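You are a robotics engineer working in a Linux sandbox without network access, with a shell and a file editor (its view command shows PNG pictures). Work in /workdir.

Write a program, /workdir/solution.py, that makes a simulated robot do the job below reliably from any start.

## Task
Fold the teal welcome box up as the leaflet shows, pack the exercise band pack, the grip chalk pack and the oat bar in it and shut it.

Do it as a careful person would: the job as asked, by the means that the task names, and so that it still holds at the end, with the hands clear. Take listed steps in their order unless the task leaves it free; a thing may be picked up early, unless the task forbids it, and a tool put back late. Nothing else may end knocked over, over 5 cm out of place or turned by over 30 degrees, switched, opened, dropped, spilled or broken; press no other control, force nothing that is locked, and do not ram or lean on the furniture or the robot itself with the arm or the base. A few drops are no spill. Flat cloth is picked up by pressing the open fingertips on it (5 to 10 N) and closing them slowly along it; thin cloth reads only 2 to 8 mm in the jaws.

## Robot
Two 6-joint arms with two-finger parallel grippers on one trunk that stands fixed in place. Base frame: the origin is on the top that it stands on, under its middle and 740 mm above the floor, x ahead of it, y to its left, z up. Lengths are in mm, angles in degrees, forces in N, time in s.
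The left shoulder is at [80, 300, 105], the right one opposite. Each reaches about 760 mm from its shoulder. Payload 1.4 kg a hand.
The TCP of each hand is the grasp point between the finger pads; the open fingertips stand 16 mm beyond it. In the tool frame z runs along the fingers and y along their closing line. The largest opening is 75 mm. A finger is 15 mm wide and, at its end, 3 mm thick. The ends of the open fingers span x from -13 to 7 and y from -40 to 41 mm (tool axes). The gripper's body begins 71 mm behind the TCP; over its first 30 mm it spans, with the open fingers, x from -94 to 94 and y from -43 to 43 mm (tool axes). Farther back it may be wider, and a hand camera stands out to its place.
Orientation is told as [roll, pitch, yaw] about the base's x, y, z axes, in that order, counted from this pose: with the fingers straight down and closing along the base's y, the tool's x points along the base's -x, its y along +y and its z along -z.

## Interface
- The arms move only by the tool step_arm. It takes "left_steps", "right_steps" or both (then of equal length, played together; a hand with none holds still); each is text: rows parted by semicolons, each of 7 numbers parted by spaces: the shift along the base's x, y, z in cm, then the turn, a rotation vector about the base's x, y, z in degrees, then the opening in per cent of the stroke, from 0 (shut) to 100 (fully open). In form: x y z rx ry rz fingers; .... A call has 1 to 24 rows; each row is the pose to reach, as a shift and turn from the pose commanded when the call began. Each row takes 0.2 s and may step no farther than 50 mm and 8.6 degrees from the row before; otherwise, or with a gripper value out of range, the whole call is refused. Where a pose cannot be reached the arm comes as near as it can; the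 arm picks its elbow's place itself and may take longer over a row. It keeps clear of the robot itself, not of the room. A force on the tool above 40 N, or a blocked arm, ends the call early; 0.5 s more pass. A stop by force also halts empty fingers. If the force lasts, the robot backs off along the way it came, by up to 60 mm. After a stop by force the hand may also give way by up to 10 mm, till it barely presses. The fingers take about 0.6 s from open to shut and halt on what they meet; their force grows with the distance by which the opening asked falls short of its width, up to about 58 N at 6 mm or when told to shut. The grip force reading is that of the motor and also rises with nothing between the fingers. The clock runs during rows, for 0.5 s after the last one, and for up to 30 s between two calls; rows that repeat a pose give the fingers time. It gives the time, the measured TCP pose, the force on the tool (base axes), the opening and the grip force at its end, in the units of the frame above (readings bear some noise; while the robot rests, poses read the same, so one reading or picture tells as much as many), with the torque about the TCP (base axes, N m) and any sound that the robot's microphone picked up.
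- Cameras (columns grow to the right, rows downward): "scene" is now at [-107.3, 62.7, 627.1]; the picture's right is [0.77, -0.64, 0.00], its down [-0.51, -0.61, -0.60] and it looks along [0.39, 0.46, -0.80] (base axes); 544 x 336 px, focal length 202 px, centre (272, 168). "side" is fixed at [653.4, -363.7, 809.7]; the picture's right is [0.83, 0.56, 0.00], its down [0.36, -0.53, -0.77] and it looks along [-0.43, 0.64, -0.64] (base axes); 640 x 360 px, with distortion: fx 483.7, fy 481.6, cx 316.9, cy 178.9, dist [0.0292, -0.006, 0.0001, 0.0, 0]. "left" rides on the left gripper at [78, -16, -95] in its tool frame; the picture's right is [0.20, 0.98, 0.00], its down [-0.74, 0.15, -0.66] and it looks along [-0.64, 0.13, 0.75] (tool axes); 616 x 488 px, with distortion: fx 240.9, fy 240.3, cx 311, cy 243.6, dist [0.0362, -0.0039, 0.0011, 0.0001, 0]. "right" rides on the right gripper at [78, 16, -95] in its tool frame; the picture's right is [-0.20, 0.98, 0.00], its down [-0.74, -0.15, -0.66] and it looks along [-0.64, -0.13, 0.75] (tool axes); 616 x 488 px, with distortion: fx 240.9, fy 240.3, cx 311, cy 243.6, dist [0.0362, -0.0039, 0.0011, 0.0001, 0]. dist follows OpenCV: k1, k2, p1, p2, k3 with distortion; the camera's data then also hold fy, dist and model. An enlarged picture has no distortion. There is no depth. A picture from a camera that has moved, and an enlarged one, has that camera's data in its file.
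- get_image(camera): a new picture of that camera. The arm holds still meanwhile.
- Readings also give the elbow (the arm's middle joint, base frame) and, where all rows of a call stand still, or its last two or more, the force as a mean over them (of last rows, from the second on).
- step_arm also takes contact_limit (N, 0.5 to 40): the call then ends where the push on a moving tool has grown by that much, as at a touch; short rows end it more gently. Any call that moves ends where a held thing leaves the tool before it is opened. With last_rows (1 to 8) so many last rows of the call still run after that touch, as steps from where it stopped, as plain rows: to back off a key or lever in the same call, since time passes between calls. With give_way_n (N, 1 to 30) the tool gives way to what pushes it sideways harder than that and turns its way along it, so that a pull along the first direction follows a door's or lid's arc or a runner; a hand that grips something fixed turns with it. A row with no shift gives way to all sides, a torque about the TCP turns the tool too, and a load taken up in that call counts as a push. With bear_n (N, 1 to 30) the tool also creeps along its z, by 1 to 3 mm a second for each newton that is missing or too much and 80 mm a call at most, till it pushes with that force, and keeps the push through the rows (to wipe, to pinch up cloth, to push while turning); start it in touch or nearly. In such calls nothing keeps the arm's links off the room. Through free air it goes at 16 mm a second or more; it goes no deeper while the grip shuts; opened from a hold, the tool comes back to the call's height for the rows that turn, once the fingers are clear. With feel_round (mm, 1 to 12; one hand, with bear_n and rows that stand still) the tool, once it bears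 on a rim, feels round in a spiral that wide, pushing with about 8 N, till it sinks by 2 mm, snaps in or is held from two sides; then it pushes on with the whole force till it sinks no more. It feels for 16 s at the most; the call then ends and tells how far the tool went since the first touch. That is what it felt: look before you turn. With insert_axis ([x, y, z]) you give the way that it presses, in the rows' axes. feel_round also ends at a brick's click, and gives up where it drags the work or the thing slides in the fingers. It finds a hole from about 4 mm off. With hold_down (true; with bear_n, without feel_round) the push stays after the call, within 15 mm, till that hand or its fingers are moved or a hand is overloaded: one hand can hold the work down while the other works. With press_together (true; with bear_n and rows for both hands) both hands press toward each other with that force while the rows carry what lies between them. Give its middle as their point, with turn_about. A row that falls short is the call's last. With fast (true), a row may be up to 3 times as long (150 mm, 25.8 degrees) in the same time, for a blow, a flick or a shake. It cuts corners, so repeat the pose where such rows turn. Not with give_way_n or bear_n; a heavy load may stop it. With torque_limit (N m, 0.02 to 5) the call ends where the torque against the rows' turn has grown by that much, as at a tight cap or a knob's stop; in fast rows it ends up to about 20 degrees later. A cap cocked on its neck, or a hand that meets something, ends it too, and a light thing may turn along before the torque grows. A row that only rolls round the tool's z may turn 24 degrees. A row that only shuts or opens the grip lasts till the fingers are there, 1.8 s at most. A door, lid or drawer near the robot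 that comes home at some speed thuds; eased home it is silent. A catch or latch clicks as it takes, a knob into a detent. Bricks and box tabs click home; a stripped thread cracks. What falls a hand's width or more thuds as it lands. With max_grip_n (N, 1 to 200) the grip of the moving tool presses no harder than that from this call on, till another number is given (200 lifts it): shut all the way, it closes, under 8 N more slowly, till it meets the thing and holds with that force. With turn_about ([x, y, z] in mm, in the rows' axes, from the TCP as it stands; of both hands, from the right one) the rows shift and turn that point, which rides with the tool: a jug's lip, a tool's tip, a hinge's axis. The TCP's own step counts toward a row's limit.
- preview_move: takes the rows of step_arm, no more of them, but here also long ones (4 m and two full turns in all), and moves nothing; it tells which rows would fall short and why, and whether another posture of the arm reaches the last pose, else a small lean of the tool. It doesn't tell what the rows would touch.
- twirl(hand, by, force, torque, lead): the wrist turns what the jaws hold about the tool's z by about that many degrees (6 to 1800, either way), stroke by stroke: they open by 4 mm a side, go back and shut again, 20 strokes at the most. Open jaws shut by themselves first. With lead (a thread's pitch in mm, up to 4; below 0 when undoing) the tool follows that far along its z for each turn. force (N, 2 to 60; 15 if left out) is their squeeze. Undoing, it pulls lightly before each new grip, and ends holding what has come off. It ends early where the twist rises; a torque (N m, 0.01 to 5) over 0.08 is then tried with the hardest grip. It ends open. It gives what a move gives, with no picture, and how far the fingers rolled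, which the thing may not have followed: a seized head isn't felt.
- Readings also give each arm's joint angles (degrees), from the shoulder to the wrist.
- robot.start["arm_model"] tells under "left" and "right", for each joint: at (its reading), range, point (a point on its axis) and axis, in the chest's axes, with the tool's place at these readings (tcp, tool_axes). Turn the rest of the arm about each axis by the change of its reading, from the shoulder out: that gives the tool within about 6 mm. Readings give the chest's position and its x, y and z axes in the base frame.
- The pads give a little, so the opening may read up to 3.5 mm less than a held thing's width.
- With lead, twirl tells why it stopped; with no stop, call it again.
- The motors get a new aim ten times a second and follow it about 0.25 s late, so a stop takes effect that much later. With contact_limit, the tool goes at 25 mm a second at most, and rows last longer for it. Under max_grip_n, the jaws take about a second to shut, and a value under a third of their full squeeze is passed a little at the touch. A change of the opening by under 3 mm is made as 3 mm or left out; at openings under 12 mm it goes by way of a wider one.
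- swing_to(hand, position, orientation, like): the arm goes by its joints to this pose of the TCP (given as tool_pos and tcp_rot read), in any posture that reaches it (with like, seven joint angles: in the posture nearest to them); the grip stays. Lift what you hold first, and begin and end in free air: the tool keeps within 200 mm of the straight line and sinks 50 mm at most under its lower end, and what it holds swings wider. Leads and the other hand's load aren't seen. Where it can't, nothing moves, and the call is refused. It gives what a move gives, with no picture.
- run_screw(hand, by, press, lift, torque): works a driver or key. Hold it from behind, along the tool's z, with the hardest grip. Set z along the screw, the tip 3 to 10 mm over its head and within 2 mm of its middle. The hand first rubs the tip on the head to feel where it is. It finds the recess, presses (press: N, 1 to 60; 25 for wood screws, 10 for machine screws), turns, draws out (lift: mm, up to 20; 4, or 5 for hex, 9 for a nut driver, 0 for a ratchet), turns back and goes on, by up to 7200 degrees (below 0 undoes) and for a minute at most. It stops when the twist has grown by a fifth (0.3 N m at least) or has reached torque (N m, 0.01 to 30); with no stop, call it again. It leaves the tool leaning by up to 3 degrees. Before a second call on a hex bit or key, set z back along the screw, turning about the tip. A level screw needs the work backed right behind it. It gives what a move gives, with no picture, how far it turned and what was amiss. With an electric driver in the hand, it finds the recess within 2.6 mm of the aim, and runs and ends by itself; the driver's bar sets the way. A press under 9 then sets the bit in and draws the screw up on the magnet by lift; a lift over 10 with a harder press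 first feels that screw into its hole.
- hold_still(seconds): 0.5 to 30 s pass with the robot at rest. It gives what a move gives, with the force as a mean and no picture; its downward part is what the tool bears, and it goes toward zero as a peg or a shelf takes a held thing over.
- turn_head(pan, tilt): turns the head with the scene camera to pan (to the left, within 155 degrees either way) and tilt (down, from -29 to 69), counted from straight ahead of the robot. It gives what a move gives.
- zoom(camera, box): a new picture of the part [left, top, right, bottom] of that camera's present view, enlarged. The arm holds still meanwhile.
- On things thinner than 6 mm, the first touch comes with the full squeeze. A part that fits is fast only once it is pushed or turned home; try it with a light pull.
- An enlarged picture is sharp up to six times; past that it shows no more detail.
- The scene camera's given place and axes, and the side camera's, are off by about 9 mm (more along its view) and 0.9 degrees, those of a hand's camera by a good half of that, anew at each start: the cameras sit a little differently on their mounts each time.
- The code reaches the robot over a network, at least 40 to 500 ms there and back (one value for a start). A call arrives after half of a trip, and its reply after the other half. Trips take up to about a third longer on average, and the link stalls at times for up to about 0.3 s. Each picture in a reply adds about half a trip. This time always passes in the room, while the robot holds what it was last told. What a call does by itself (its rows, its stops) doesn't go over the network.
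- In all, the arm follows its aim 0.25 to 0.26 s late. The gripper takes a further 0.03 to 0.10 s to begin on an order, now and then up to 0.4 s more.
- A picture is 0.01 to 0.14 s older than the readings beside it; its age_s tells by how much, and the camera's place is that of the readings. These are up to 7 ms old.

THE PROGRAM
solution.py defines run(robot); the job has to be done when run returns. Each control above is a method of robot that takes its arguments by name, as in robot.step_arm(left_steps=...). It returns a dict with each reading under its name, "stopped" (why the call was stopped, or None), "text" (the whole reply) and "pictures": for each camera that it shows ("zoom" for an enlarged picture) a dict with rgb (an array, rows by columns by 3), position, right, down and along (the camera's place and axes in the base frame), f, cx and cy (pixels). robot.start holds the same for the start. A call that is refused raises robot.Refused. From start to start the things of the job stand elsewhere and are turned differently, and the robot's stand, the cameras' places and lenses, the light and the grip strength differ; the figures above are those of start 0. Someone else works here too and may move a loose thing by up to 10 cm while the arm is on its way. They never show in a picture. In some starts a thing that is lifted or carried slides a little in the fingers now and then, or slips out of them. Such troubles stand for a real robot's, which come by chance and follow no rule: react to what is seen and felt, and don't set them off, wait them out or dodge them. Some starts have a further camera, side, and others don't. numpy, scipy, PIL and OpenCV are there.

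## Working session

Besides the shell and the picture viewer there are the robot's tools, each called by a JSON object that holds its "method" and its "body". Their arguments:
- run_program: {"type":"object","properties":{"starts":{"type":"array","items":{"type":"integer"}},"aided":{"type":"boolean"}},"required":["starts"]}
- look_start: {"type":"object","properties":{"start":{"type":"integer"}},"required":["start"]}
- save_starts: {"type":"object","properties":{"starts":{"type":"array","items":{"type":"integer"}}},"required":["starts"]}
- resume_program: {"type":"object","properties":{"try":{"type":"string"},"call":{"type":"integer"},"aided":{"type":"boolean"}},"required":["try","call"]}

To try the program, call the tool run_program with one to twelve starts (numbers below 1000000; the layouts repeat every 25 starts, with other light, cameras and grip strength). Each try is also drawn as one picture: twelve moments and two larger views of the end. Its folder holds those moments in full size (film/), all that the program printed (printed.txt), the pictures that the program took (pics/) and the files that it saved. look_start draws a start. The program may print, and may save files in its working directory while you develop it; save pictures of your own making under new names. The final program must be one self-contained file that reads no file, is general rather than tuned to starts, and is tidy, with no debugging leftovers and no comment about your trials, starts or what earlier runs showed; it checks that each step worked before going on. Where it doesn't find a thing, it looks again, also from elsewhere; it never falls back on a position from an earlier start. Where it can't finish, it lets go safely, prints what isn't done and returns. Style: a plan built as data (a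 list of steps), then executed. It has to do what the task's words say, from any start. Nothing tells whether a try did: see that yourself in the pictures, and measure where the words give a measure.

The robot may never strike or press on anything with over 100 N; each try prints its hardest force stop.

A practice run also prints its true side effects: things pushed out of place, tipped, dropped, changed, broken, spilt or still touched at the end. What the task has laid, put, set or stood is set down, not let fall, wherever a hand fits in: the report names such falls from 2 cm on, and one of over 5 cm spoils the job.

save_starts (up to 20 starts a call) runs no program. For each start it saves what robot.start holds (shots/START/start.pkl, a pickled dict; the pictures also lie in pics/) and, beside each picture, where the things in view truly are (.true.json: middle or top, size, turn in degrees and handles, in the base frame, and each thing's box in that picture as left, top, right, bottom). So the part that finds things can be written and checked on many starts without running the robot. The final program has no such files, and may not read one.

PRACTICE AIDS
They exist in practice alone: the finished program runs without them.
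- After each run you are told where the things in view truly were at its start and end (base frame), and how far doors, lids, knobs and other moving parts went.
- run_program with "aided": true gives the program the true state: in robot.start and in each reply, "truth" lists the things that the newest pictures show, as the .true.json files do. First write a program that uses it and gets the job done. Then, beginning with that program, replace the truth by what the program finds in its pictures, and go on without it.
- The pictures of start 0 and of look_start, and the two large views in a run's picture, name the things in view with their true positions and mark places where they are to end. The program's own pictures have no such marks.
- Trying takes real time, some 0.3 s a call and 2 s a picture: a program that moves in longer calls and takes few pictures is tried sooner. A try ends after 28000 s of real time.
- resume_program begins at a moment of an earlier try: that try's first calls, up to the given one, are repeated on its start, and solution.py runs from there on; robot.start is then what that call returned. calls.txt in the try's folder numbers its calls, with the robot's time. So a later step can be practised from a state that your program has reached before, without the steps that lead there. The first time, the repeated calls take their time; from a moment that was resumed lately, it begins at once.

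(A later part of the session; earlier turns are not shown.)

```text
truly, at the end (base frame, mm): teal welcome box middle [274.0, 5.0, 2.0], turned -88.0 degrees; teal welcome box inside top [278.0, 5.0, 3.0], turned -88.0 degrees; grip chalk pack middle [276.0, 5.0, 29.0], turned -88.0 degrees; oat bar middle [276.0, 1.0, 45.0], turned -88.0 degrees; teal welcome box left front ear middle [242.0, 89.0, 29.0], turned to 89.5 degrees (shut 90.0, open 0.0); teal welcome box left wall top middle [272.0, 90.0, 60.0], turned to 88.3 degrees (shut 90.0, open 0.0); teal welcome box left outer wall middle [272.0, 93.0, 31.0], turned to 89.5 degrees (shut 90.0, open 0.0); teal welcome box left inner wall middle [272.0, 86.0, 31.0], turned to 91.0 degrees (shut 90.0, open 0.0); teal welcome box left lid wing middle [269.0, 77.0, 62.0], turned to 103.1 degrees (shut 90.0, open 0.0); teal welcome box left back ear middle [302.0, 91.0, 29.0], turned to 89.5 degrees (shut 90.0, open 0.0); teal welcome box tuck flap middle [228.0, 4.0, 77.0], turned to 104.1 degrees (shut 90.0, open 0.0); teal welcome box front wall middle [220.0, 3.0, 30.0], turned to 89.6 degrees (shut 90.0, open 0.0); teal welcome box lid middle [280.0, 5.0, 81.0], turned to 64.9 degrees (shut 90.0, open 0.0); teal welcome box back wall middle [328.0, 6.0, 31.0], turned to 90.9 degrees (shut 90.0, open 0.0); teal welcome box right front ear middle [246.0, -81.0, 29.0], turned to 89.5 degrees (shut 90.0, open 0.0); teal welcome box right wall top middle [277.0, -80.0, 60.0], turned to 88.8 degrees (shut 90.0, open 0.0)
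truly, parts that move: teal welcome box right front ear turns from 90 (shut) to 0 (open) degrees: -0 at the start, -7.8 to 158.9 on the way, 89.5 at the end; teal welcome box front wall turns from 90 (shut) to 0 (open) degrees: -0 at the start, -0 to 140.2 on the way, 89.6 at the end; teal welcome box right outer wall turns from 90 (shut) to 0 (open) degrees: -0 at the start, -0 to 90.6 on the way, 89.5 at the end; teal welcome box right wall top turns from 90 (shut) to 0 (open) degrees: 0 at the start, 0 to 98.3 on the way, 88.8 at the end; teal welcome box right inner wall turns from 90 (shut) to 0 (open) degrees: 0 at the start, 0 to 107.9 on the way, 90.5 at the end; teal welcome box left front ear turns from 90 (shut) to 0 (open) degrees: -0 at the start, -7.8 to 156.3 on the way, 89.5 at the end; teal welcome box right back ear turns from 90 (shut) to 0 (open) degrees: 0 at the start, -0.1 to 162.5 on the way, 89.5 at the end; teal welcome box back wall turns from 90 (shut) to 0 (open) degrees: -0 at the start, -0.1 to 134.3 on the way, 90.9 at the end
                                                                                                                                                                                                                                                                                                                                                                                                                                                                                                                                                                                                                                                                                                                                                                                                                                                                                                                                                                                                                                                                                                                                                                                                                                                                                                                                                                            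                                                                                                                                                                                                                                                                                                                                                                                                                                                                                                                                                                                                                                                                                                                                              
retry#574 the tuck does not go down behind the front wall | CRASH error("OpenCV(4.12.0) /io/opencv/modules/imgproc/src/imgwarp.cpp:1703: error: (-215:Assertion failed) !_map1.empty() in function 'remap'\n") | FAILED 15 shut the lid
box 274,5,2 y2 t0 bw=91 fw=90 lbe=90 lfe=90 liw=91 llw=103 low=90 lwt=88 l=65 rbe?=90 rfe=90 riw?=90 rlw?=97 row?=90 rwt?=89 tf=104 exerc [274.   5.  12.] y-88 t0 grip  [276.   5.  29.] y-88 t0 oat b [276.   1.  45.] y-88 t0

start 23: the program ran to its end; ended at 1301 s after 563 calls; force stops 0; side effects: none; picture: runs/067_start23/film.png
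truly, at the start (base frame, mm): teal welcome box middle [213.0, 221.0, 2.0], turned 84.0 degrees; exercise band pack middle [46.0, 562.0, 17.0], turned 98.0 degrees; teal welcome box inside top [209.0, 222.0, 3.0], turned 84.0 degrees; grip chalk pack middle [136.0, 569.0, 17.0], turned 95.0 degrees; oat bar middle [221.0, 575.0, 16.0], turned 91.0 degrees; teal welcome box right front ear middle [305.0, 321.0, 2.0], turned to -0.0 degrees (shut 90.0, open 0.0); teal welcome box front wall middle [295.0, 213.0, 2.0], turned to 0.0 degrees (shut 90.0, open 0.0); teal welcome box right outer wall middle [225.0, 338.0, 2.0], turned to -0.0 degrees (shut 90.0, open 0.0); teal welcome box right wall top middle [228.0, 370.0, 2.0], turned to 0.0 degrees (shut 90.0, open 0.0); teal welcome box right inner wall middle [231.0, 402.0, 2.0], turned to 0.0 degrees (shut 90.0, open 0.0); teal welcome box left front ear middle [283.0, 105.0, 2.0], turned to -0.0 degrees (shut 90.0, open 0.0); teal welcome box right back ear middle [143.0, 338.0, 2.0], turned to 0.0 degrees (shut 90.0, open 0.0); teal welcome box left outer wall middle [201.0, 104.0, 2.0], turned to -0.0 degrees (shut 90.0, open 0.0); teal welcome box back wall middle [130.0, 230.0, 2.0], turned to -0.0 degrees (shut 90.0, open 0.0); teal welcome box left wall top middle [197.0, 72.0, 2.0], turned to 0.0 degrees (shut 90.0, open 0.0); teal welcome box left inner wall middle [194.0, 41.0, 2.0], turned to 0.0 degrees (shut 90.0, open 0.0)
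truly, at the end (base frame, mm): teal welcome box middle [251.0, -7.0, 2.0], turned -90.0 degrees; exercise band pack middle [251.0, -1.0, 12.0], turned -91.0 degrees; teal welcome box inside top [255.0, -7.0, 3.0], turned -90.0 degrees; grip chalk pack middle [251.0, -5.0, 29.0], turned -91.0 degrees; oat bar middle [251.0, -7.0, 45.0], turned -91.0 degrees; teal welcome box left wall top middle [251.0, 79.0, 60.0], turned to 88.3 degrees (shut 90.0, open 0.0); teal welcome box left outer wall middle [251.0, 82.0, 31.0], turned to 89.5 degrees (shut 90.0, open 0.0); teal welcome box left front ear middle [220.0, 79.0, 29.0], turned to 89.5 degrees (shut 90.0, open 0.0); teal welcome box left inner wall middle [251.0, 75.0, 31.0], turned to 90.9 degrees (shut 90.0, open 0.0); teal welcome box left back ear middle [281.0, 78.0, 29.0], turned to 89.5 degrees (shut 90.0, open 0.0); teal welcome box left lid wing middle [252.0, 66.0, 37.0], turned to 103.2 degrees (shut 90.0, open 0.0); teal welcome box lid middle [251.0, -7.0, 57.0], turned to 91.3 degrees (shut 90.0, open 0.0); teal welcome box tuck flap middle [199.0, -6.0, 29.0], turned to 88.2 degrees (shut 90.0, open 0.0); teal welcome box front wall middle [196.0, -6.0, 30.0], turned to 89.2 degrees (shut 90.0, open 0.0); teal welcome box back wall middle [304.0, -7.0, 31.0], turned to 91.2 degrees (shut 90.0, open 0.0); teal welcome box right wall top middle [250.0, -92.0, 60.0], turned to 89.3 degrees (shut 90.0, open 0.0)
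truly, parts that move: teal welcome box right front ear turns from 90 (shut) to 0 (open) degrees: -0 at the start, -7.7 to 158.2 on the way, 89.8 at the end; teal welcome box front wall turns from 90 (shut) to 0 (open) degrees: 0 at the start, 0 to 140.1 on the way, 89.2 at the end; teal welcome box right outer wall turns from 90 (shut) to 0 (open) degrees: -0 at the start, -0 to 90.6 on the way, 89.5 at the end; teal welcome box right wall top turns from 90 (shut) to 0 (open) degrees: 0 at the start, 0 to 98.1 on the way, 89.3 at the end; teal welcome box right inner wall turns from 90 (shut) to 0 (open) degrees: 0 at the start, 0 to 109.2 on the way, 90 at the end; teal welcome box left front ear turns from 90 (shut) to 0 (open) degrees: -0 at the start, -7.7 to 156.6 on the way, 89.5 at the end; teal welcome box right back ear turns from 90 (shut) to 0 (open) degrees: 0 at the start, 0 to 158.5 on the way, 89.9 at the end; teal welcome box left outer wall turns from 90 (shut) to 0 (open) degrees: -0 at the start, -0.6 to 90.5 on the way, 89.5 at the end
                                                                                                                                                                                                                                                                                                                                                                                                                                                                                                                                                                                                                                                                                                                                                                                                                                                                                                                                                                                                                                                                                                                                                                                                                                                                                                                                                                              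                                                                                                                                                                                                                                                                                                                                                                                                                                                                                                                                                                                                                                                                                                                                                                                                       
CRASH error("OpenCV(4.12.0) /io/opencv/modules/imgproc/src/imgwarp.cpp:1703: error: (-215:Assertion failed) !_map1.empty() in function 'remap'\n") | FAILED 15 shut the lid
box 251,-7,2 y0 t0 bw=91 fw=89 lbe=90 lfe=90 liw=91 llw=103 low=90 lwt=88 l=91 rbe?=90 rfe?=90 riw?=90 rlw?=100 row?=90 rwt=89 tf=88 exerc [251.  -1.  12.] y-91 t0 grip  [251.  -5.  29.] y-91 t0 oat b [251.  -7.  45.] y-91 t0

start 24: the program ran to its end; ended at 1235 s after 497 calls; force stops 0; side effects: none; picture: runs/067_start24/film.png
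truly, at the start (base frame, mm): teal welcome box middle [213.0, 224.0, 2.0], turned 107.0 degrees; exercise band pack middle [8.0, 506.0, 17.0], turned 107.0 degrees; teal welcome box inside top [209.0, 223.0, 3.0], turned 107.0 degrees; grip chalk pack middle [96.0, 527.0, 17.0], turned 103.0 degrees; oat bar middle [178.0, 546.0, 16.0], turned 100.0 degrees; teal welcome box front wall middle [292.0, 247.0, 2.0], turned to 0.0 degrees (shut 90.0, open 0.0); teal welcome box right front ear middle [260.0, 351.0, 2.0], turned to -0.0 degrees (shut 90.0, open 0.0); teal welcome box left front ear middle [322.0, 143.0, 2.0], turned to -0.0 degrees (shut 90.0, open 0.0); teal welcome box right outer wall middle [179.0, 336.0, 2.0], turned to -0.0 degrees (shut 90.0, open 0.0); teal welcome box left outer wall middle [246.0, 111.0, 2.0], turned to -0.0 degrees (shut 90.0, open 0.0); teal welcome box right wall top middle [170.0, 367.0, 2.0], turned to 0.0 degrees (shut 90.0, open 0.0); teal welcome box left wall top middle [255.0, 80.0, 2.0], turned to 0.0 degrees (shut 90.0, open 0.0); teal welcome box right inner wall middle [161.0, 398.0, 2.0], turned to 0.0 degrees (shut 90.0, open 0.0); teal welcome box left inner wall middle [264.0, 50.0, 2.0], turned to 0.0 degrees (shut 90.0, open 0.0); teal welcome box back wall middle [133.0, 200.0, 2.0], turned to -0.0 degrees (shut 90.0, open 0.0); teal welcome box right back ear middle [104.0, 305.0, 2.0], turned to 0.0 degrees (shut 90.0, open 0.0)
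truly, at the end (base frame, mm): teal welcome box middle [250.0, 0.0, 2.0], turned -89.0 degrees; exercise band pack middle [251.0, 8.0, 12.0], turned -90.0 degrees; teal welcome box inside top [254.0, 0.0, 3.0], turned -89.0 degrees; grip chalk pack middle [96.0, 527.0, 17.0], turned 103.0 degrees; oat bar middle [178.0, 546.0, 16.0], turned 100.0 degrees; teal welcome box left lid wing middle [305.0, 99.0, 113.0], turned to 0.2 degrees (shut 90.0, open 0.0); teal welcome box left wall top middle [248.0, 85.0, 60.0], turned to 87.9 degrees (shut 90.0, open 0.0); welcome box board middle [100.0, 528.0, 4.0], turned 103.0 degrees; teal welcome box left outer wall middle [248.0, 88.0, 31.0], turned to 89.5 degrees (shut 90.0, open 0.0); teal welcome box right lid wing middle [308.0, -98.0, 113.0], turned to -0.5 degrees (shut 90.0, open 0.0); teal welcome box right wall top middle [251.0, -86.0, 60.0], turned to 89.0 degrees (shut 90.0, open 0.0); teal welcome box right outer wall middle [251.0, -89.0, 31.0], turned to 89.5 degrees (shut 90.0, open 0.0); teal welcome box left front ear middle [218.0, 84.0, 30.0], turned to 89.5 degrees (shut 90.0, open 0.0); teal welcome box right front ear middle [220.0, -86.0, 30.0], turned to 89.5 degrees (shut 90.0, open 0.0); teal welcome box left back ear middle [279.0, 85.0, 30.0], turned to 89.5 degrees (shut 90.0, open 0.0); teal welcome box left inner wall middle [248.0, 81.0, 31.0], turned to 91.3 degrees (shut 90.0, open 0.0)
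truly, parts that move: teal welcome box front wall turns from 90 (shut) to 0 (open) degrees: 0 at the start, 0 to 140.1 on the way, 89.2 at the end; teal welcome box right front ear turns from 90 (shut) to 0 (open) degrees: -0 at the start, -7.6 to 159.9 on the way, 89.5 at the end; teal welcome box left front ear turns from 90 (shut) to 0 (open) degrees: -0 at the start, -7.6 to 157.3 on the way, 89.5 at the end; teal welcome box right outer wall turns from 90 (shut) to 0 (open) degrees: -0 at the start, -0 to 90.5 on the way, 89.5 at the end; teal welcome box left outer wall turns from 90 (shut) to 0 (open) degrees: -0 at the start, -0.5 to 90.6 on the way, 89.5 at the end; teal welcome box right wall top turns from 90 (shut) to 0 (open) degrees: 0 at the start, 0 to 98.1 on the way, 89 at the end; teal welcome box left wall top turns from 90 (shut) to 0 (open) degrees: 0 at the start, 0 to 91.6 on the way, 87.9 at the end; teal welcome box right inner wall turns from 90 (shut) to 0 (open) degrees: 0 at the start, 0 to 105.6 on the way, 90.3 at the end
                                                                                                                                                                                                                                                                                                                                                                                                                                                                                                                                                                                                                                                                                                                                                                                                                                                                                                                                                                                                                                                                                                                                                                                                                                                                                                                                                                                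                                                                                                                                                                                                                                                                                                                                                                                                                                                                                                                                                                                                                                         
retry#406 the exercise band pack does not lie flat in the box | retry#429 the exercise band pack does not lie flat in the box | retry#451 the exercise band pack does not lie flat in the box | retry#472 the exercise band pack does not lie flat in the box | retry#492 the exercise band pack does not lie flat in the box | FAILED 9 pack the exercise band pack
box 250,0,2 y1 t0 bw?=89 fw?=89 lbe=90 lfe=90 liw=91 low=90 lwt=88 rbe?=90 rfe=90 riw?=90 row=90 rwt=89 exerc [251.   8.  12.] y-90 t0 grip  [ 96. 527.  17.] y103 t0 oat b [178. 546.  16.] y100 t0

start 25: the program ran to its end; ended at 1269 s after 579 calls; force stops 0; side effects: none; picture: runs/067_start25/film.png
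truly, at the start (base frame, mm): teal welcome box middle [217.0, 220.0, 2.0], turned 87.0 degrees; exercise band pack middle [54.0, 572.0, 17.0], turned 91.0 degrees; teal welcome box inside top [213.0, 220.0, 3.0], turned 87.0 degrees; grip chalk pack middle [143.0, 567.0, 17.0], turned 87.0 degrees; oat bar middle [228.0, 563.0, 16.0], turned 84.0 degrees; teal welcome box right front ear middle [304.0, 323.0, 2.0], turned to -0.0 degrees (shut 90.0, open 0.0); teal welcome box front wall middle [299.0, 215.0, 2.0], turned to 0.0 degrees (shut 90.0, open 0.0); teal welcome box right outer wall middle [223.0, 337.0, 2.0], turned to -0.0 degrees (shut 90.0, open 0.0); teal welcome box right wall top middle [225.0, 369.0, 2.0], turned to 0.0 degrees (shut 90.0, open 0.0); teal welcome box right inner wall middle [227.0, 401.0, 2.0], turned to 0.0 degrees (shut 90.0, open 0.0); teal welcome box left front ear middle [292.0, 106.0, 2.0], turned to -0.0 degrees (shut 90.0, open 0.0); teal welcome box right back ear middle [141.0, 333.0, 2.0], turned to 0.0 degrees (shut 90.0, open 0.0); teal welcome box left outer wall middle [210.0, 102.0, 2.0], turned to -0.0 degrees (shut 90.0, open 0.0); teal welcome box back wall middle [133.0, 225.0, 2.0], turned to -0.0 degrees (shut 90.0, open 0.0); teal welcome box left wall top middle [208.0, 70.0, 2.0], turned to 0.0 degrees (shut 90.0, open 0.0); teal welcome box left inner wall middle [206.0, 38.0, 2.0], turned to 0.0 degrees (shut 90.0, open 0.0)
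truly, at the end (base frame, mm): teal welcome box middle [254.0, -9.0, 2.0], turned -90.0 degrees; exercise band pack middle [252.0, 5.0, 12.0], turned -91.0 degrees; teal welcome box inside top [258.0, -9.0, 3.0], turned -90.0 degrees; grip chalk pack middle [256.0, -2.0, 29.0], turned -91.0 degrees; oat bar middle [254.0, -2.0, 45.0], turned -91.0 degrees; teal welcome box left wall top middle [255.0, 76.0, 60.0], turned to 87.4 degrees (shut 90.0, open 0.0); teal welcome box left outer wall middle [255.0, 80.0, 31.0], turned to 89.5 degrees (shut 90.0, open 0.0); teal welcome box left front ear middle [224.0, 77.0, 29.0], turned to 89.5 degrees (shut 90.0, open 0.0); teal welcome box left inner wall middle [254.0, 73.0, 31.0], turned to 91.9 degrees (shut 90.0, open 0.0); teal welcome box left back ear middle [284.0, 76.0, 29.0], turned to 89.5 degrees (shut 90.0, open 0.0); teal welcome box left lid wing middle [255.0, 63.0, 37.0], turned to 103.2 degrees (shut 90.0, open 0.0); teal welcome box lid middle [254.0, -9.0, 57.0], turned to 91.3 degrees (shut 90.0, open 0.0); teal welcome box tuck flap middle [203.0, -8.0, 29.0], turned to 88.2 degrees (shut 90.0, open 0.0); teal welcome box front wall middle [199.0, -8.0, 30.0], turned to 89.3 degrees (shut 90.0, open 0.0); teal welcome box back wall middle [307.0, -9.0, 31.0], turned to 91.2 degrees (shut 90.0, open 0.0); teal welcome box right wall top middle [253.0, -94.0, 59.0], turned to 91.5 degrees (shut 90.0, open 0.0)
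truly, parts that move: teal welcome box right front ear turns from 90 (shut) to 0 (open) degrees: -0 at the start, -8.5 to 156.4 on the way, 89.9 at the end; teal welcome box front wall turns from 90 (shut) to 0 (open) degrees: 0 at the start, 0 to 140.5 on the way, 89.3 at the end; teal welcome box right outer wall turns from 90 (shut) to 0 (open) degrees: -0 at the start, -0 to 90.5 on the way, 89.5 at the end; teal welcome box right wall top turns from 90 (shut) to 0 (open) degrees: 0 at the start, 0 to 98.4 on the way, 91.5 at the end; teal welcome box right inner wall turns from 90 (shut) to 0 (open) degrees: 0 at the start, 0 to 105.9 on the way, 87.8 at the end; teal welcome box left front ear turns from 90 (shut) to 0 (open) degrees: -0 at the start, -8.5 to 155.9 on the way, 89.5 at the end; teal welcome box right back ear turns from 90 (shut) to 0 (open) degrees: 0 at the start, 0 to 160.7 on the way, 90.1 at the end; teal welcome box left outer wall turns from 90 (shut) to 0 (open) degrees: -0 at the start, -0.5 to 91.2 on the way, 89.5 at the end
                                                                                                                                                                                                                                                                                                                                                                                                                                                                                                                                                                                                                                                                                                                                                                                                                                                                                                                                                                                                                                                                                                                                                                                                                                                                                                                                                                            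                                                                                                                                                                                                                                                                                                                                                                                                                                                                                                                                                                                                                                                                                                                                                                                                         
CRASH error("OpenCV(4.12.0) /io/opencv/modules/imgproc/src/imgwarp.cpp:1703: error: (-215:Assertion failed) !_map1.empty() in function 'remap'\n") | FAILED 15 shut the lid
box 254,-9,2 y0 t0 bw=91 fw=89 lbe=90 lfe=90 liw=92 llw=103 low=90 lwt=87 l=91 rbe?=90 rfe?=90 riw?=88 rlw?=100 row?=90 rwt=92 tf=88 exerc [252.   5.  12.] y-91 t0 grip  [256.  -2.  29.] y-91 t0 oat b [254.  -2.  45.] y-91 t0
```

```bash
cd /workdir && wc -l src/*.py && cat mk.sh && cat exp/full.py
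```

```text
   101 src/a_geom.py
   282 src/b_arm.py
    29 src/box0.py
   353 src/c_vis.py
   255 src/d_cal.py
    70 src/dev.py
   100 src/e_act.py
   362 src/f_fold.py
   170 src/g_pack.py
   114 src/h_lid.py
   249 src/i_job.py
    94 src/lib0.py
    14 src/tips0.py
    37 src/vis0.py
  2230 total
#!/bin/bash
cd /workdir; cat src/[a-z]_*.py src/dev.py "$@" > solution.py && python3 -m py_compile solution.py
def run(robot):
    devrun(robot, verbose=(15,))
```

```bash
cd /workdir && cat src/a_geom.py src/b_arm.py
```

```text
from contextlib import suppress
from functools import lru_cache
from itertools import product

import cv2
import numpy as np
from scipy.optimize import least_squares
from scipy.spatial.transform import Rotation

HANDS = ("left", "right")
SIGN = {"left": 1, "right": -1}
EX, EY, EZ = np.eye(3)
DOWN = np.diag([-1.0, 1.0, -1.0])


class Trouble(Exception):
    """A step did not work."""


# ------------------------------------------------------------------ geometry

def vec(*a):
    return np.array(a, float)


def unit(v):
    v = np.asarray(v, float)
    return v / np.linalg.norm(v)


def rot(v):
    """Rotation matrix of a rotation vector in degrees."""
    return cv2.Rodrigues(np.radians(np.asarray(v, float)))[0]


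def rotvec(R):
    return np.degrees(Rotation.from_matrix(R).as_rotvec())


def rot_z(a):
    return rot([0, 0, a])


def sind(a):
    return np.sin(np.radians(a))


def cosd(a):
    return np.cos(np.radians(a))


def heading(v):
    return np.degrees(np.arctan2(v[1], v[0]))


def wrap(a):
    return (a + 180) % 360 - 180


def frame(z, y):
    """Tool axes with the fingers along z, closing as nearly along y as can be."""
    z, y = unit(z), np.asarray(y, float)
    y = unit(y - z * (y @ z))
    return np.column_stack([np.cross(y, z), y, z])


def pointing(azimuth, tilt, roll):
    """Tool axes: the fingers lean by tilt toward azimuth. At roll 0 they close in the plane of that lean,
    with the camera to the right of it."""
    return rot_z(azimuth) @ rot([0, -tilt, 0]) @ rot_z(90 + roll) @ DOWN


def project(cam, P):
    d = np.asarray(P, float) - cam["position"]
    z = np.maximum(d @ cam["along"], 1.0)
    x, y = d @ cam["right"] / z, d @ cam["down"] / z
    if cam.get("dist") is not None:
        k1, k2, p1, p2, _ = cam["dist"]
        r2 = np.minimum(x * x + y * y, 4.0)
        k = 1 + k1 * r2 + k2 * r2 * r2
        x, y = x * k + 2 * p1 * x * y + p2 * (r2 + 2 * x * x), y * k + p1 * (r2 + 2 * y * y) + 2 * p2 * x * y
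    return np.stack([cam["cx"] + cam["f"] * x, cam["cy"] + cam.get("fy", cam["f"]) * y], -1)


def cam_axes(cam):
    return np.column_stack([cam["right"], cam["down"], cam["along"]])


def placed(cam, p, A):
    return dict(cam, position=p, right=A[:, 0], down=A[:, 1], along=A[:, 2])


def shifted(cam, x):
    """The camera moved by x[:3] and turned by x[3:6], in base axes."""
    return placed(cam, cam["position"] + x[:3], rot(x[3:6]) @ cam_axes(cam))


def sample(img, uv):
    uv = uv.astype(np.float32) - 0.5
    return cv2.remap(img, uv[..., 0], uv[..., 1], cv2.INTER_LINEAR, borderValue=(np.nan,) * 3)


# ---------------------------------------------------------------------- arms

JOINTS = [0, 1, 3, 4, 5, 6]
TIP = 16.0
# Spread of an arm's unknown errors: camera mount, joint zeros, foot.
ARM_SPREAD = np.r_[[4.5] * 3, [0.4] * 3, 0.7, 0.7, 0.7, 2.2, 2, 2.5, 8, 2.5, 2.5, 0.4, 0.7, 0.3]
STIFFNESS = vec(80, 80, 80, 10, 10, 10)
SAG = vec(0, 0.05, 0.03, 0.26, 0.45, 0)      # degrees that a link yields to one N m
PLAY = vec(0.17, 0.04, 0.01, 0.07, 0.11, 0.1)
HAND_BALLS = np.array([[-3, 0, 4, 13], [-14, 0, -18, 22], [-20, 0, -45, 30], [-55, 0, -50, 30], [-43, 0, -115, 33], [-43, 0, -155, 34],
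                       [90, 0, -111, 32], [45, 0, -118, 18], [10, 0, -120, 14], [-80, 0, -98, 20]]
                      + [[x, y, -73, 26] for x in (-12, -43, -74) for y in (-25, 25)], float)
POST_BALLS = np.array([[0, 0, 20, 50]] + [[-0.2 * z, 0, z, 28] for z in range(70, 500, 40)], float)


def room(a, b):
    """The least distance between two sets of balls."""
    return (np.linalg.norm(a[:, None, :3] - b[None, :, :3], axis=2) - a[:, None, 3] - b[None, :, 3]).min()


class Arm:
    """One arm: its model, its measured errors and what it was last told."""

    def __init__(self, hand, start):
        m = start["arm_model"][hand]
        chest = np.round(np.array(start["chest position"]) / 5) * 5
        self.hand = hand
        self.at = np.array(m["at"])[JOINTS]
        self.lo, self.hi = (np.array(m["range"])[JOINTS] + [1.5, -1.5]).T
        self.points = np.array(m["point"])[JOINTS] + chest
        self.axes = np.array([unit(m["axis"][j]) for j in JOINTS])
        self.tcp = np.array(m["tcp"]) + chest
        self.tool = frame(m["tool_axes"][2], m["tool_axes"][1])
        cam = start["pictures"][hand]
        self.lens = {k: v for k, v in cam.items() if k != "rgb"}
        self.mount = self.tool.T @ (cam["position"] - self.tcp), self.tool.T @ cam_axes(cam)
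        self.err = np.zeros(len(ARM_SPREAD))
        self.q = self.at.copy()          # joints as read
        self.aim = self.at.copy()        # joints as wanted
        self.told = self.at.copy()       # joints as commanded
        self.way = np.zeros(6)           # the way each joint last moved, -1 to 1
        self.lag = np.ones((2, 6))       # friction lag as a share of the usual one, for each way
        self.grip = 100.0
        self.push = np.zeros(3)          # the force that the fingertips are to exert

    def chain(self, q):
        """Tool pose, joint points and joint axes of the faultless arm."""
        R, t, P, A = np.eye(3), np.zeros(3), [], []
        for point, axis, a in zip(self.points, self.axes, np.radians(q - self.at)):
            P.append(R @ point + t)
            A.append(R @ axis)
            R = R @ cv2.Rodrigues(axis * a)[0]
            t = P[-1] - R @ point
        return R @ self.tcp + t, R @ self.tool, np.array(P), np.array(A)

    def load(self, q):
        """Rough gravity torques at the joints."""
        pitch = q[1] + q[2] + q[3]
        elbow = 5.0 * sind(q[1] + q[2] - 13) + sind(pitch)
        return vec(0, elbow + 8.5 * sind(q[1]), elbow, sind(pitch) * (0.8 + sind(q[4])), -0.7 * cosd(pitch) * cosd(q[4]), 0)

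    def pose(self, q=None, err=None, way=None):
        """Where the tool truly is at these joint readings."""
        q, e = self.q if q is None else q, self.err if err is None else err
        load = self.load(q)
        true = q + e[6:12] + SAG * (load - [0, 7, 5, 0, 0, 0])
        true[3] += 0.15 * np.tanh(8 * load[3])
        if way is not None:
            true -= PLAY * way
        p, R = self.chain(true)[:2]
        B = rot(e[15:18])
        return B @ (p - self.points[0]) + self.points[0] + e[12:15], B @ R

    def tip(self, q=None):
        """The point between the fingertips, and the tool's axes."""
        p, R = self.pose(q)
        return p + R[:, 2] * TIP, R

    def camera(self, q=None, err=None, way=None):
        e = self.err if err is None else err
        p, R = self.pose(q, e, way)
        return p + R @ (self.mount[0] + e[:3]), R @ rot(e[3:6]) @ self.mount[1]

    def solve(self, p, R, q=None, turn_weight=150.0):
        """Joint readings that bring the fingertips to a pose, and by how much they miss it."""
        q = np.array(self.aim if q is None else q)
        w = np.r_[1, 1, 1, [turn_weight] * 3]
        for _ in range(40):
            at, A = self.tip(q)
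            miss = np.r_[p - at, cv2.Rodrigues(R @ A.T)[0].ravel()] * w
            if np.abs(miss).max() < 0.05:
                break
            t, A, points, axes = self.chain(q)
            jac = np.vstack([np.cross(axes, t + A[:, 2] * TIP - points).T, axes.T]) * w[:, None]
            slope = jac.T @ miss
            jac[:, ((q <= self.lo) & (slope < 0)) | ((q >= self.hi) & (slope > 0))] = 0
            step = np.degrees(np.linalg.solve(jac.T @ jac + 10 * np.eye(6), jac.T @ miss))
            if np.abs(step).max() < 0.003:
                break
            q = np.clip(q + step * min(1, 20 / np.abs(step).max()), self.lo, self.hi)
        return q, np.linalg.norm(miss)

    def reach(self, p, R):
        """Like solve, but from a natural posture instead of the present one."""
        yaw = heading(p - 190 * R[:, 2] - self.points[0])
        q = vec(yaw * self.axes[0][2], 10, 100, 60, 90, 0)
        roll = wrap(heading(rot_z(-yaw) @ R[:, 1]) - 90) * self.axes[5][2]
        q[5] = np.clip(roll, -110, 110)
        return self.solve(np.asarray(p, float), R, q)

    def spheres(self, q):
        """Balls (x, y, z, radius) that roughly fill the hand, and those that fill the arm up to the forearm."""
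        p, R, P, A = self.chain(q)
        hand = [[*(p + R @ ball[:3]), ball[3]] for ball in HAND_BALLS]
        hand += [[*P[3], 38], [*(P[4] + A[4] * 20 * np.sign(A[4] @ (P[4] - P[5]))), 38]]
        limbs = [[*(P[0] * [1, 1, 0] + [0, 0, 45]), 42]]
        limbs += [[*(P[1] + (P[2] - P[1]) * t), 37] for t in np.linspace(0, 1, 7)]
        limbs += [[*(P[2] + (P[3] - P[2]) * t), 35] for t in (0.2, 0.4, 0.6, 0.8)]
        return np.array(hand), np.array(limbs)

    def friction(self, q):
        """The usual lag of each joint behind its command."""
        shoulder, elbow = np.abs(self.load(q)[1:3])
        return vec(0.5, 0.45 + 0.1 * shoulder, 0.6 + 0.1 * elbow, 0.92, 0.95, 0.97)

    def command(self, q, way, push):
        """The joints to command so that the arm stands at q and its fingertips exert push."""
        p, R, points, axes = self.chain(q)
        torque = np.cross(axes, p + R[:, 2] * TIP - points) @ push / 1000
        return q + np.degrees(torque / STIFFNESS) + way * self.friction(q) * np.where(way > 0, self.lag[1], self.lag[0])

    def give(self):
        """The matrix of how far the fingertips yield to one newton."""
        p, R, points, axes = self.chain(self.aim)
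        levers = np.cross(axes, p + R[:, 2] * TIP - points)
        return levers.T @ (levers / STIFFNESS[:, None]) / 1000

    def learn(self, moved):
        """Refine the friction lag from where a free move came to rest."""
        lag = (self.told - self.q) * self.way / self.friction(self.q)
        for j in np.nonzero((np.abs(moved) > 1.5) & (np.abs(self.way) > 0.99) & (np.abs(lag - 1) < 0.9))[0]:
            k = int(self.way[j] > 0)
            gap = lag[j] - self.lag[k, j]
            self.lag[k, j] += 0.3 * gap
            self.lag[1 - k, j] += 0.1 * gap

    def line(self, poses, step=25.0, turn=6.0):
        """Rows (joints, opening, push) along straight lines through poses (p, R[, opening[, push]])."""
        q, grip, push, rows = self.aim, self.grip, self.push, []
        p, R = self.tip(q)
        for goal in poses:
            grip = goal[2] if len(goal) > 2 and goal[2] is not None else grip
            before, push = push, np.array(goal[3] if len(goal) > 3 else (0, 0, 0), float)
            dp, dr = goal[0] - p, rotvec(goal[1] @ R.T)
            n = int(max(np.linalg.norm(dp) / step, np.linalg.norm(dr) / turn) * 0.999) + 1
            for k in range(1, n + 1):
                q, miss = self.solve(p + dp * k / n, rot(dr * k / n) @ R, q, 40.0)
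                if miss > 12:
                    raise Trouble(f"the {self.hand} arm does not reach {np.round(goal[0])}")
                rows.append((q, grip, before + (push - before) * k / n))
            p, R = goal[:2]
        return rows

    def arc(self, goal, grip=None, start=None):
        """Rows that turn all joints evenly to the goal's joints."""
        start = self.aim if start is None else start
        ends = [self.chain(start + (goal - start) * k / 6)[:2] for k in range(7)]
        n = max(max(np.linalg.norm(b[0] - a[0]) / 36, np.linalg.norm(rotvec(b[1] @ a[1].T)) / 6.5)
                for a, b in zip(ends, ends[1:]))
        n = int(6 * n) + 1
        return [(start + (goal - start) * k / n, self.grip if grip is None else grip, np.zeros(3)) for k in range(1, n + 1)]


class Body:
    """The robot: plays joint rows on both arms and keeps the newest readings."""

    def __init__(self, robot):
        self.robot = robot
        self.arms = {h: Arm(h, robot.start) for h in HANDS}
        self.reply = robot.start
        self.heard = ""

    def note(self, reply):
        self.reply = reply
        self.heard += reply["text"].lower()
        for h, arm in self.arms.items():
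            arm.q = np.array(reply[h + "_joint angles"])[JOINTS]
        return reply

    def gap(self, hand):
        return self.reply[hand + "_finger_gap"]

    def clearance(self, hand, q, other=None):
        """Room between an arm at joints q and the rest of the robot."""
        mate = self.arms["right" if hand == "left" else "left"]
        own, limbs = self.arms[hand].spheres(q)
        rest = np.vstack([*mate.spheres(mate.aim if other is None else other), POST_BALLS])
        return min(room(own, limbs[:7]), room(np.vstack([own, limbs]), rest))

    def play(self, free=False, **rows):
        """Play rows, each joint led by its friction lag, and let the joints settle. With free, nothing is being touched."""
        options = {k: rows.pop(k) for k in list(rows) if k not in HANDS}
        n = max(len(r) for r in rows.values())
        last = {h: (self.arms[h].aim, self.arms[h].told, self.arms[h].way) for h in rows}
        began = {h: self.arms[h].aim for h in rows}
        plan = []
        for k in range(n):
            goal, parts = {}, 1
            for h, r in rows.items():
                arm, (q0, told0, way) = self.arms[h], last[h][:3]
                q, grip, push = r[min(k, len(r) - 1)]
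                way = np.clip(way + (q - q0) / 0.12, -1, 1)
                goal[h] = (q, arm.command(q, way, push), way, grip, push)
                (p0, R0), (p1, R1) = arm.chain(told0)[:2], arm.chain(goal[h][1])[:2]
                parts = max(parts, int(max(np.linalg.norm(p1 - p0) / 47, np.linalg.norm(rotvec(R1 @ R0.T)) / 8.3)) + 1)
            for i in range(1, parts + 1):
                plan.append({h: (*(a + (b - a) * i / parts for a, b in zip(last[h][:2], goal[h][:2])), *goal[h][2:])
                             for h in rows})
            last = goal
        plan += plan[-1:] * (3 if free else 2)
        for k in range(0, len(plan), 24):
            part, text = plan[k:k + 24], {}
            for h in rows:
                arm = self.arms[h]
                p0, R0 = arm.chain(arm.told)[:2]
                poses = [(*arm.chain(row[h][1])[:2], row[h][3]) for row in part]
                text[h + "_steps"] = "; ".join(
                    " ".join(f"{v:.3f}" for v in (*(p - p0) / 10, *rotvec(R @ R0.T), np.clip(g, 0, 100))) for p, R, g in poses)
            reply = self.note(self.robot.step_arm(**text, **options))
            stopped = reply["stopped"] or ("out of reach" if "out of reach" in reply["text"] else None)
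            for h in rows:
                arm = self.arms[h]
                arm.aim, arm.told, arm.way, arm.grip, arm.push = part[-1][h]
                if stopped:
                    arm.aim, arm.told, arm.way, arm.push = arm.q.copy(), arm.q.copy(), np.zeros(6), np.zeros(3)
            if reply["stopped"]:
                self.regain([h for h in HANDS if h not in rows])
            if stopped:
                return stopped
        if free:
            for h in rows:
                self.arms[h].learn(self.arms[h].aim - began[h])
        return None

    def regain(self, hands):
        """A stop sets the command of an idle hand, too, to where it is: give it back its push."""
        for h in hands:
            arm = self.arms[h]
            arm.told, arm.way = arm.q.copy(), np.zeros(6)
            push, arm.push = arm.push, np.zeros(3)
            if np.linalg.norm(push) > 0.5:
                self.play(**{h: [(arm.aim, arm.grip, push * part) for part in (0.4, 0.7, 1)]})

    def anchor(self, hand):
        """Command a free hand to where it is, so that no error of the relative steps is carried along."""
        arm = self.arms[hand]
        q = arm.q.copy()
        try:
            self.note(self.robot.swing_to(hand=hand, position=list(self.reply[hand + "_tool_pos"]),
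                                          orientation=list(self.reply[hand + "_tcp_rot"]), like=list(self.reply[hand + "_joint angles"])))
        except self.robot.Refused:
            return
        arm.aim, arm.told, arm.way = q, q.copy(), np.zeros(6)

    def trim(self, *hands, within=1.2):
        """Nudge free hands that came to rest off their aim."""
        for _ in range(3):
            rows = {}
            for h in hands:
                arm = self.arms[h]
                off = arm.aim - arm.q
                if np.linalg.norm(arm.tip(arm.aim)[0] - arm.tip()[0]) > within or np.abs(off).max() > 1.0:
                    for j in np.nonzero((off * arm.way > 0.08) & (np.abs(arm.way) > 0.99))[0]:
                        k = int(arm.way[j] > 0)
                        arm.lag[k, j] = min(2.0, arm.lag[k, j] + abs(off[j]) / arm.friction(arm.q)[j])
                    arm.way = np.where(np.abs(off) > 0.08, np.sign(off), 0.5 * arm.way)
                    rows[h] = [(arm.aim, arm.grip, arm.push)]
            if not rows:
                return
            self.play(**rows)
```

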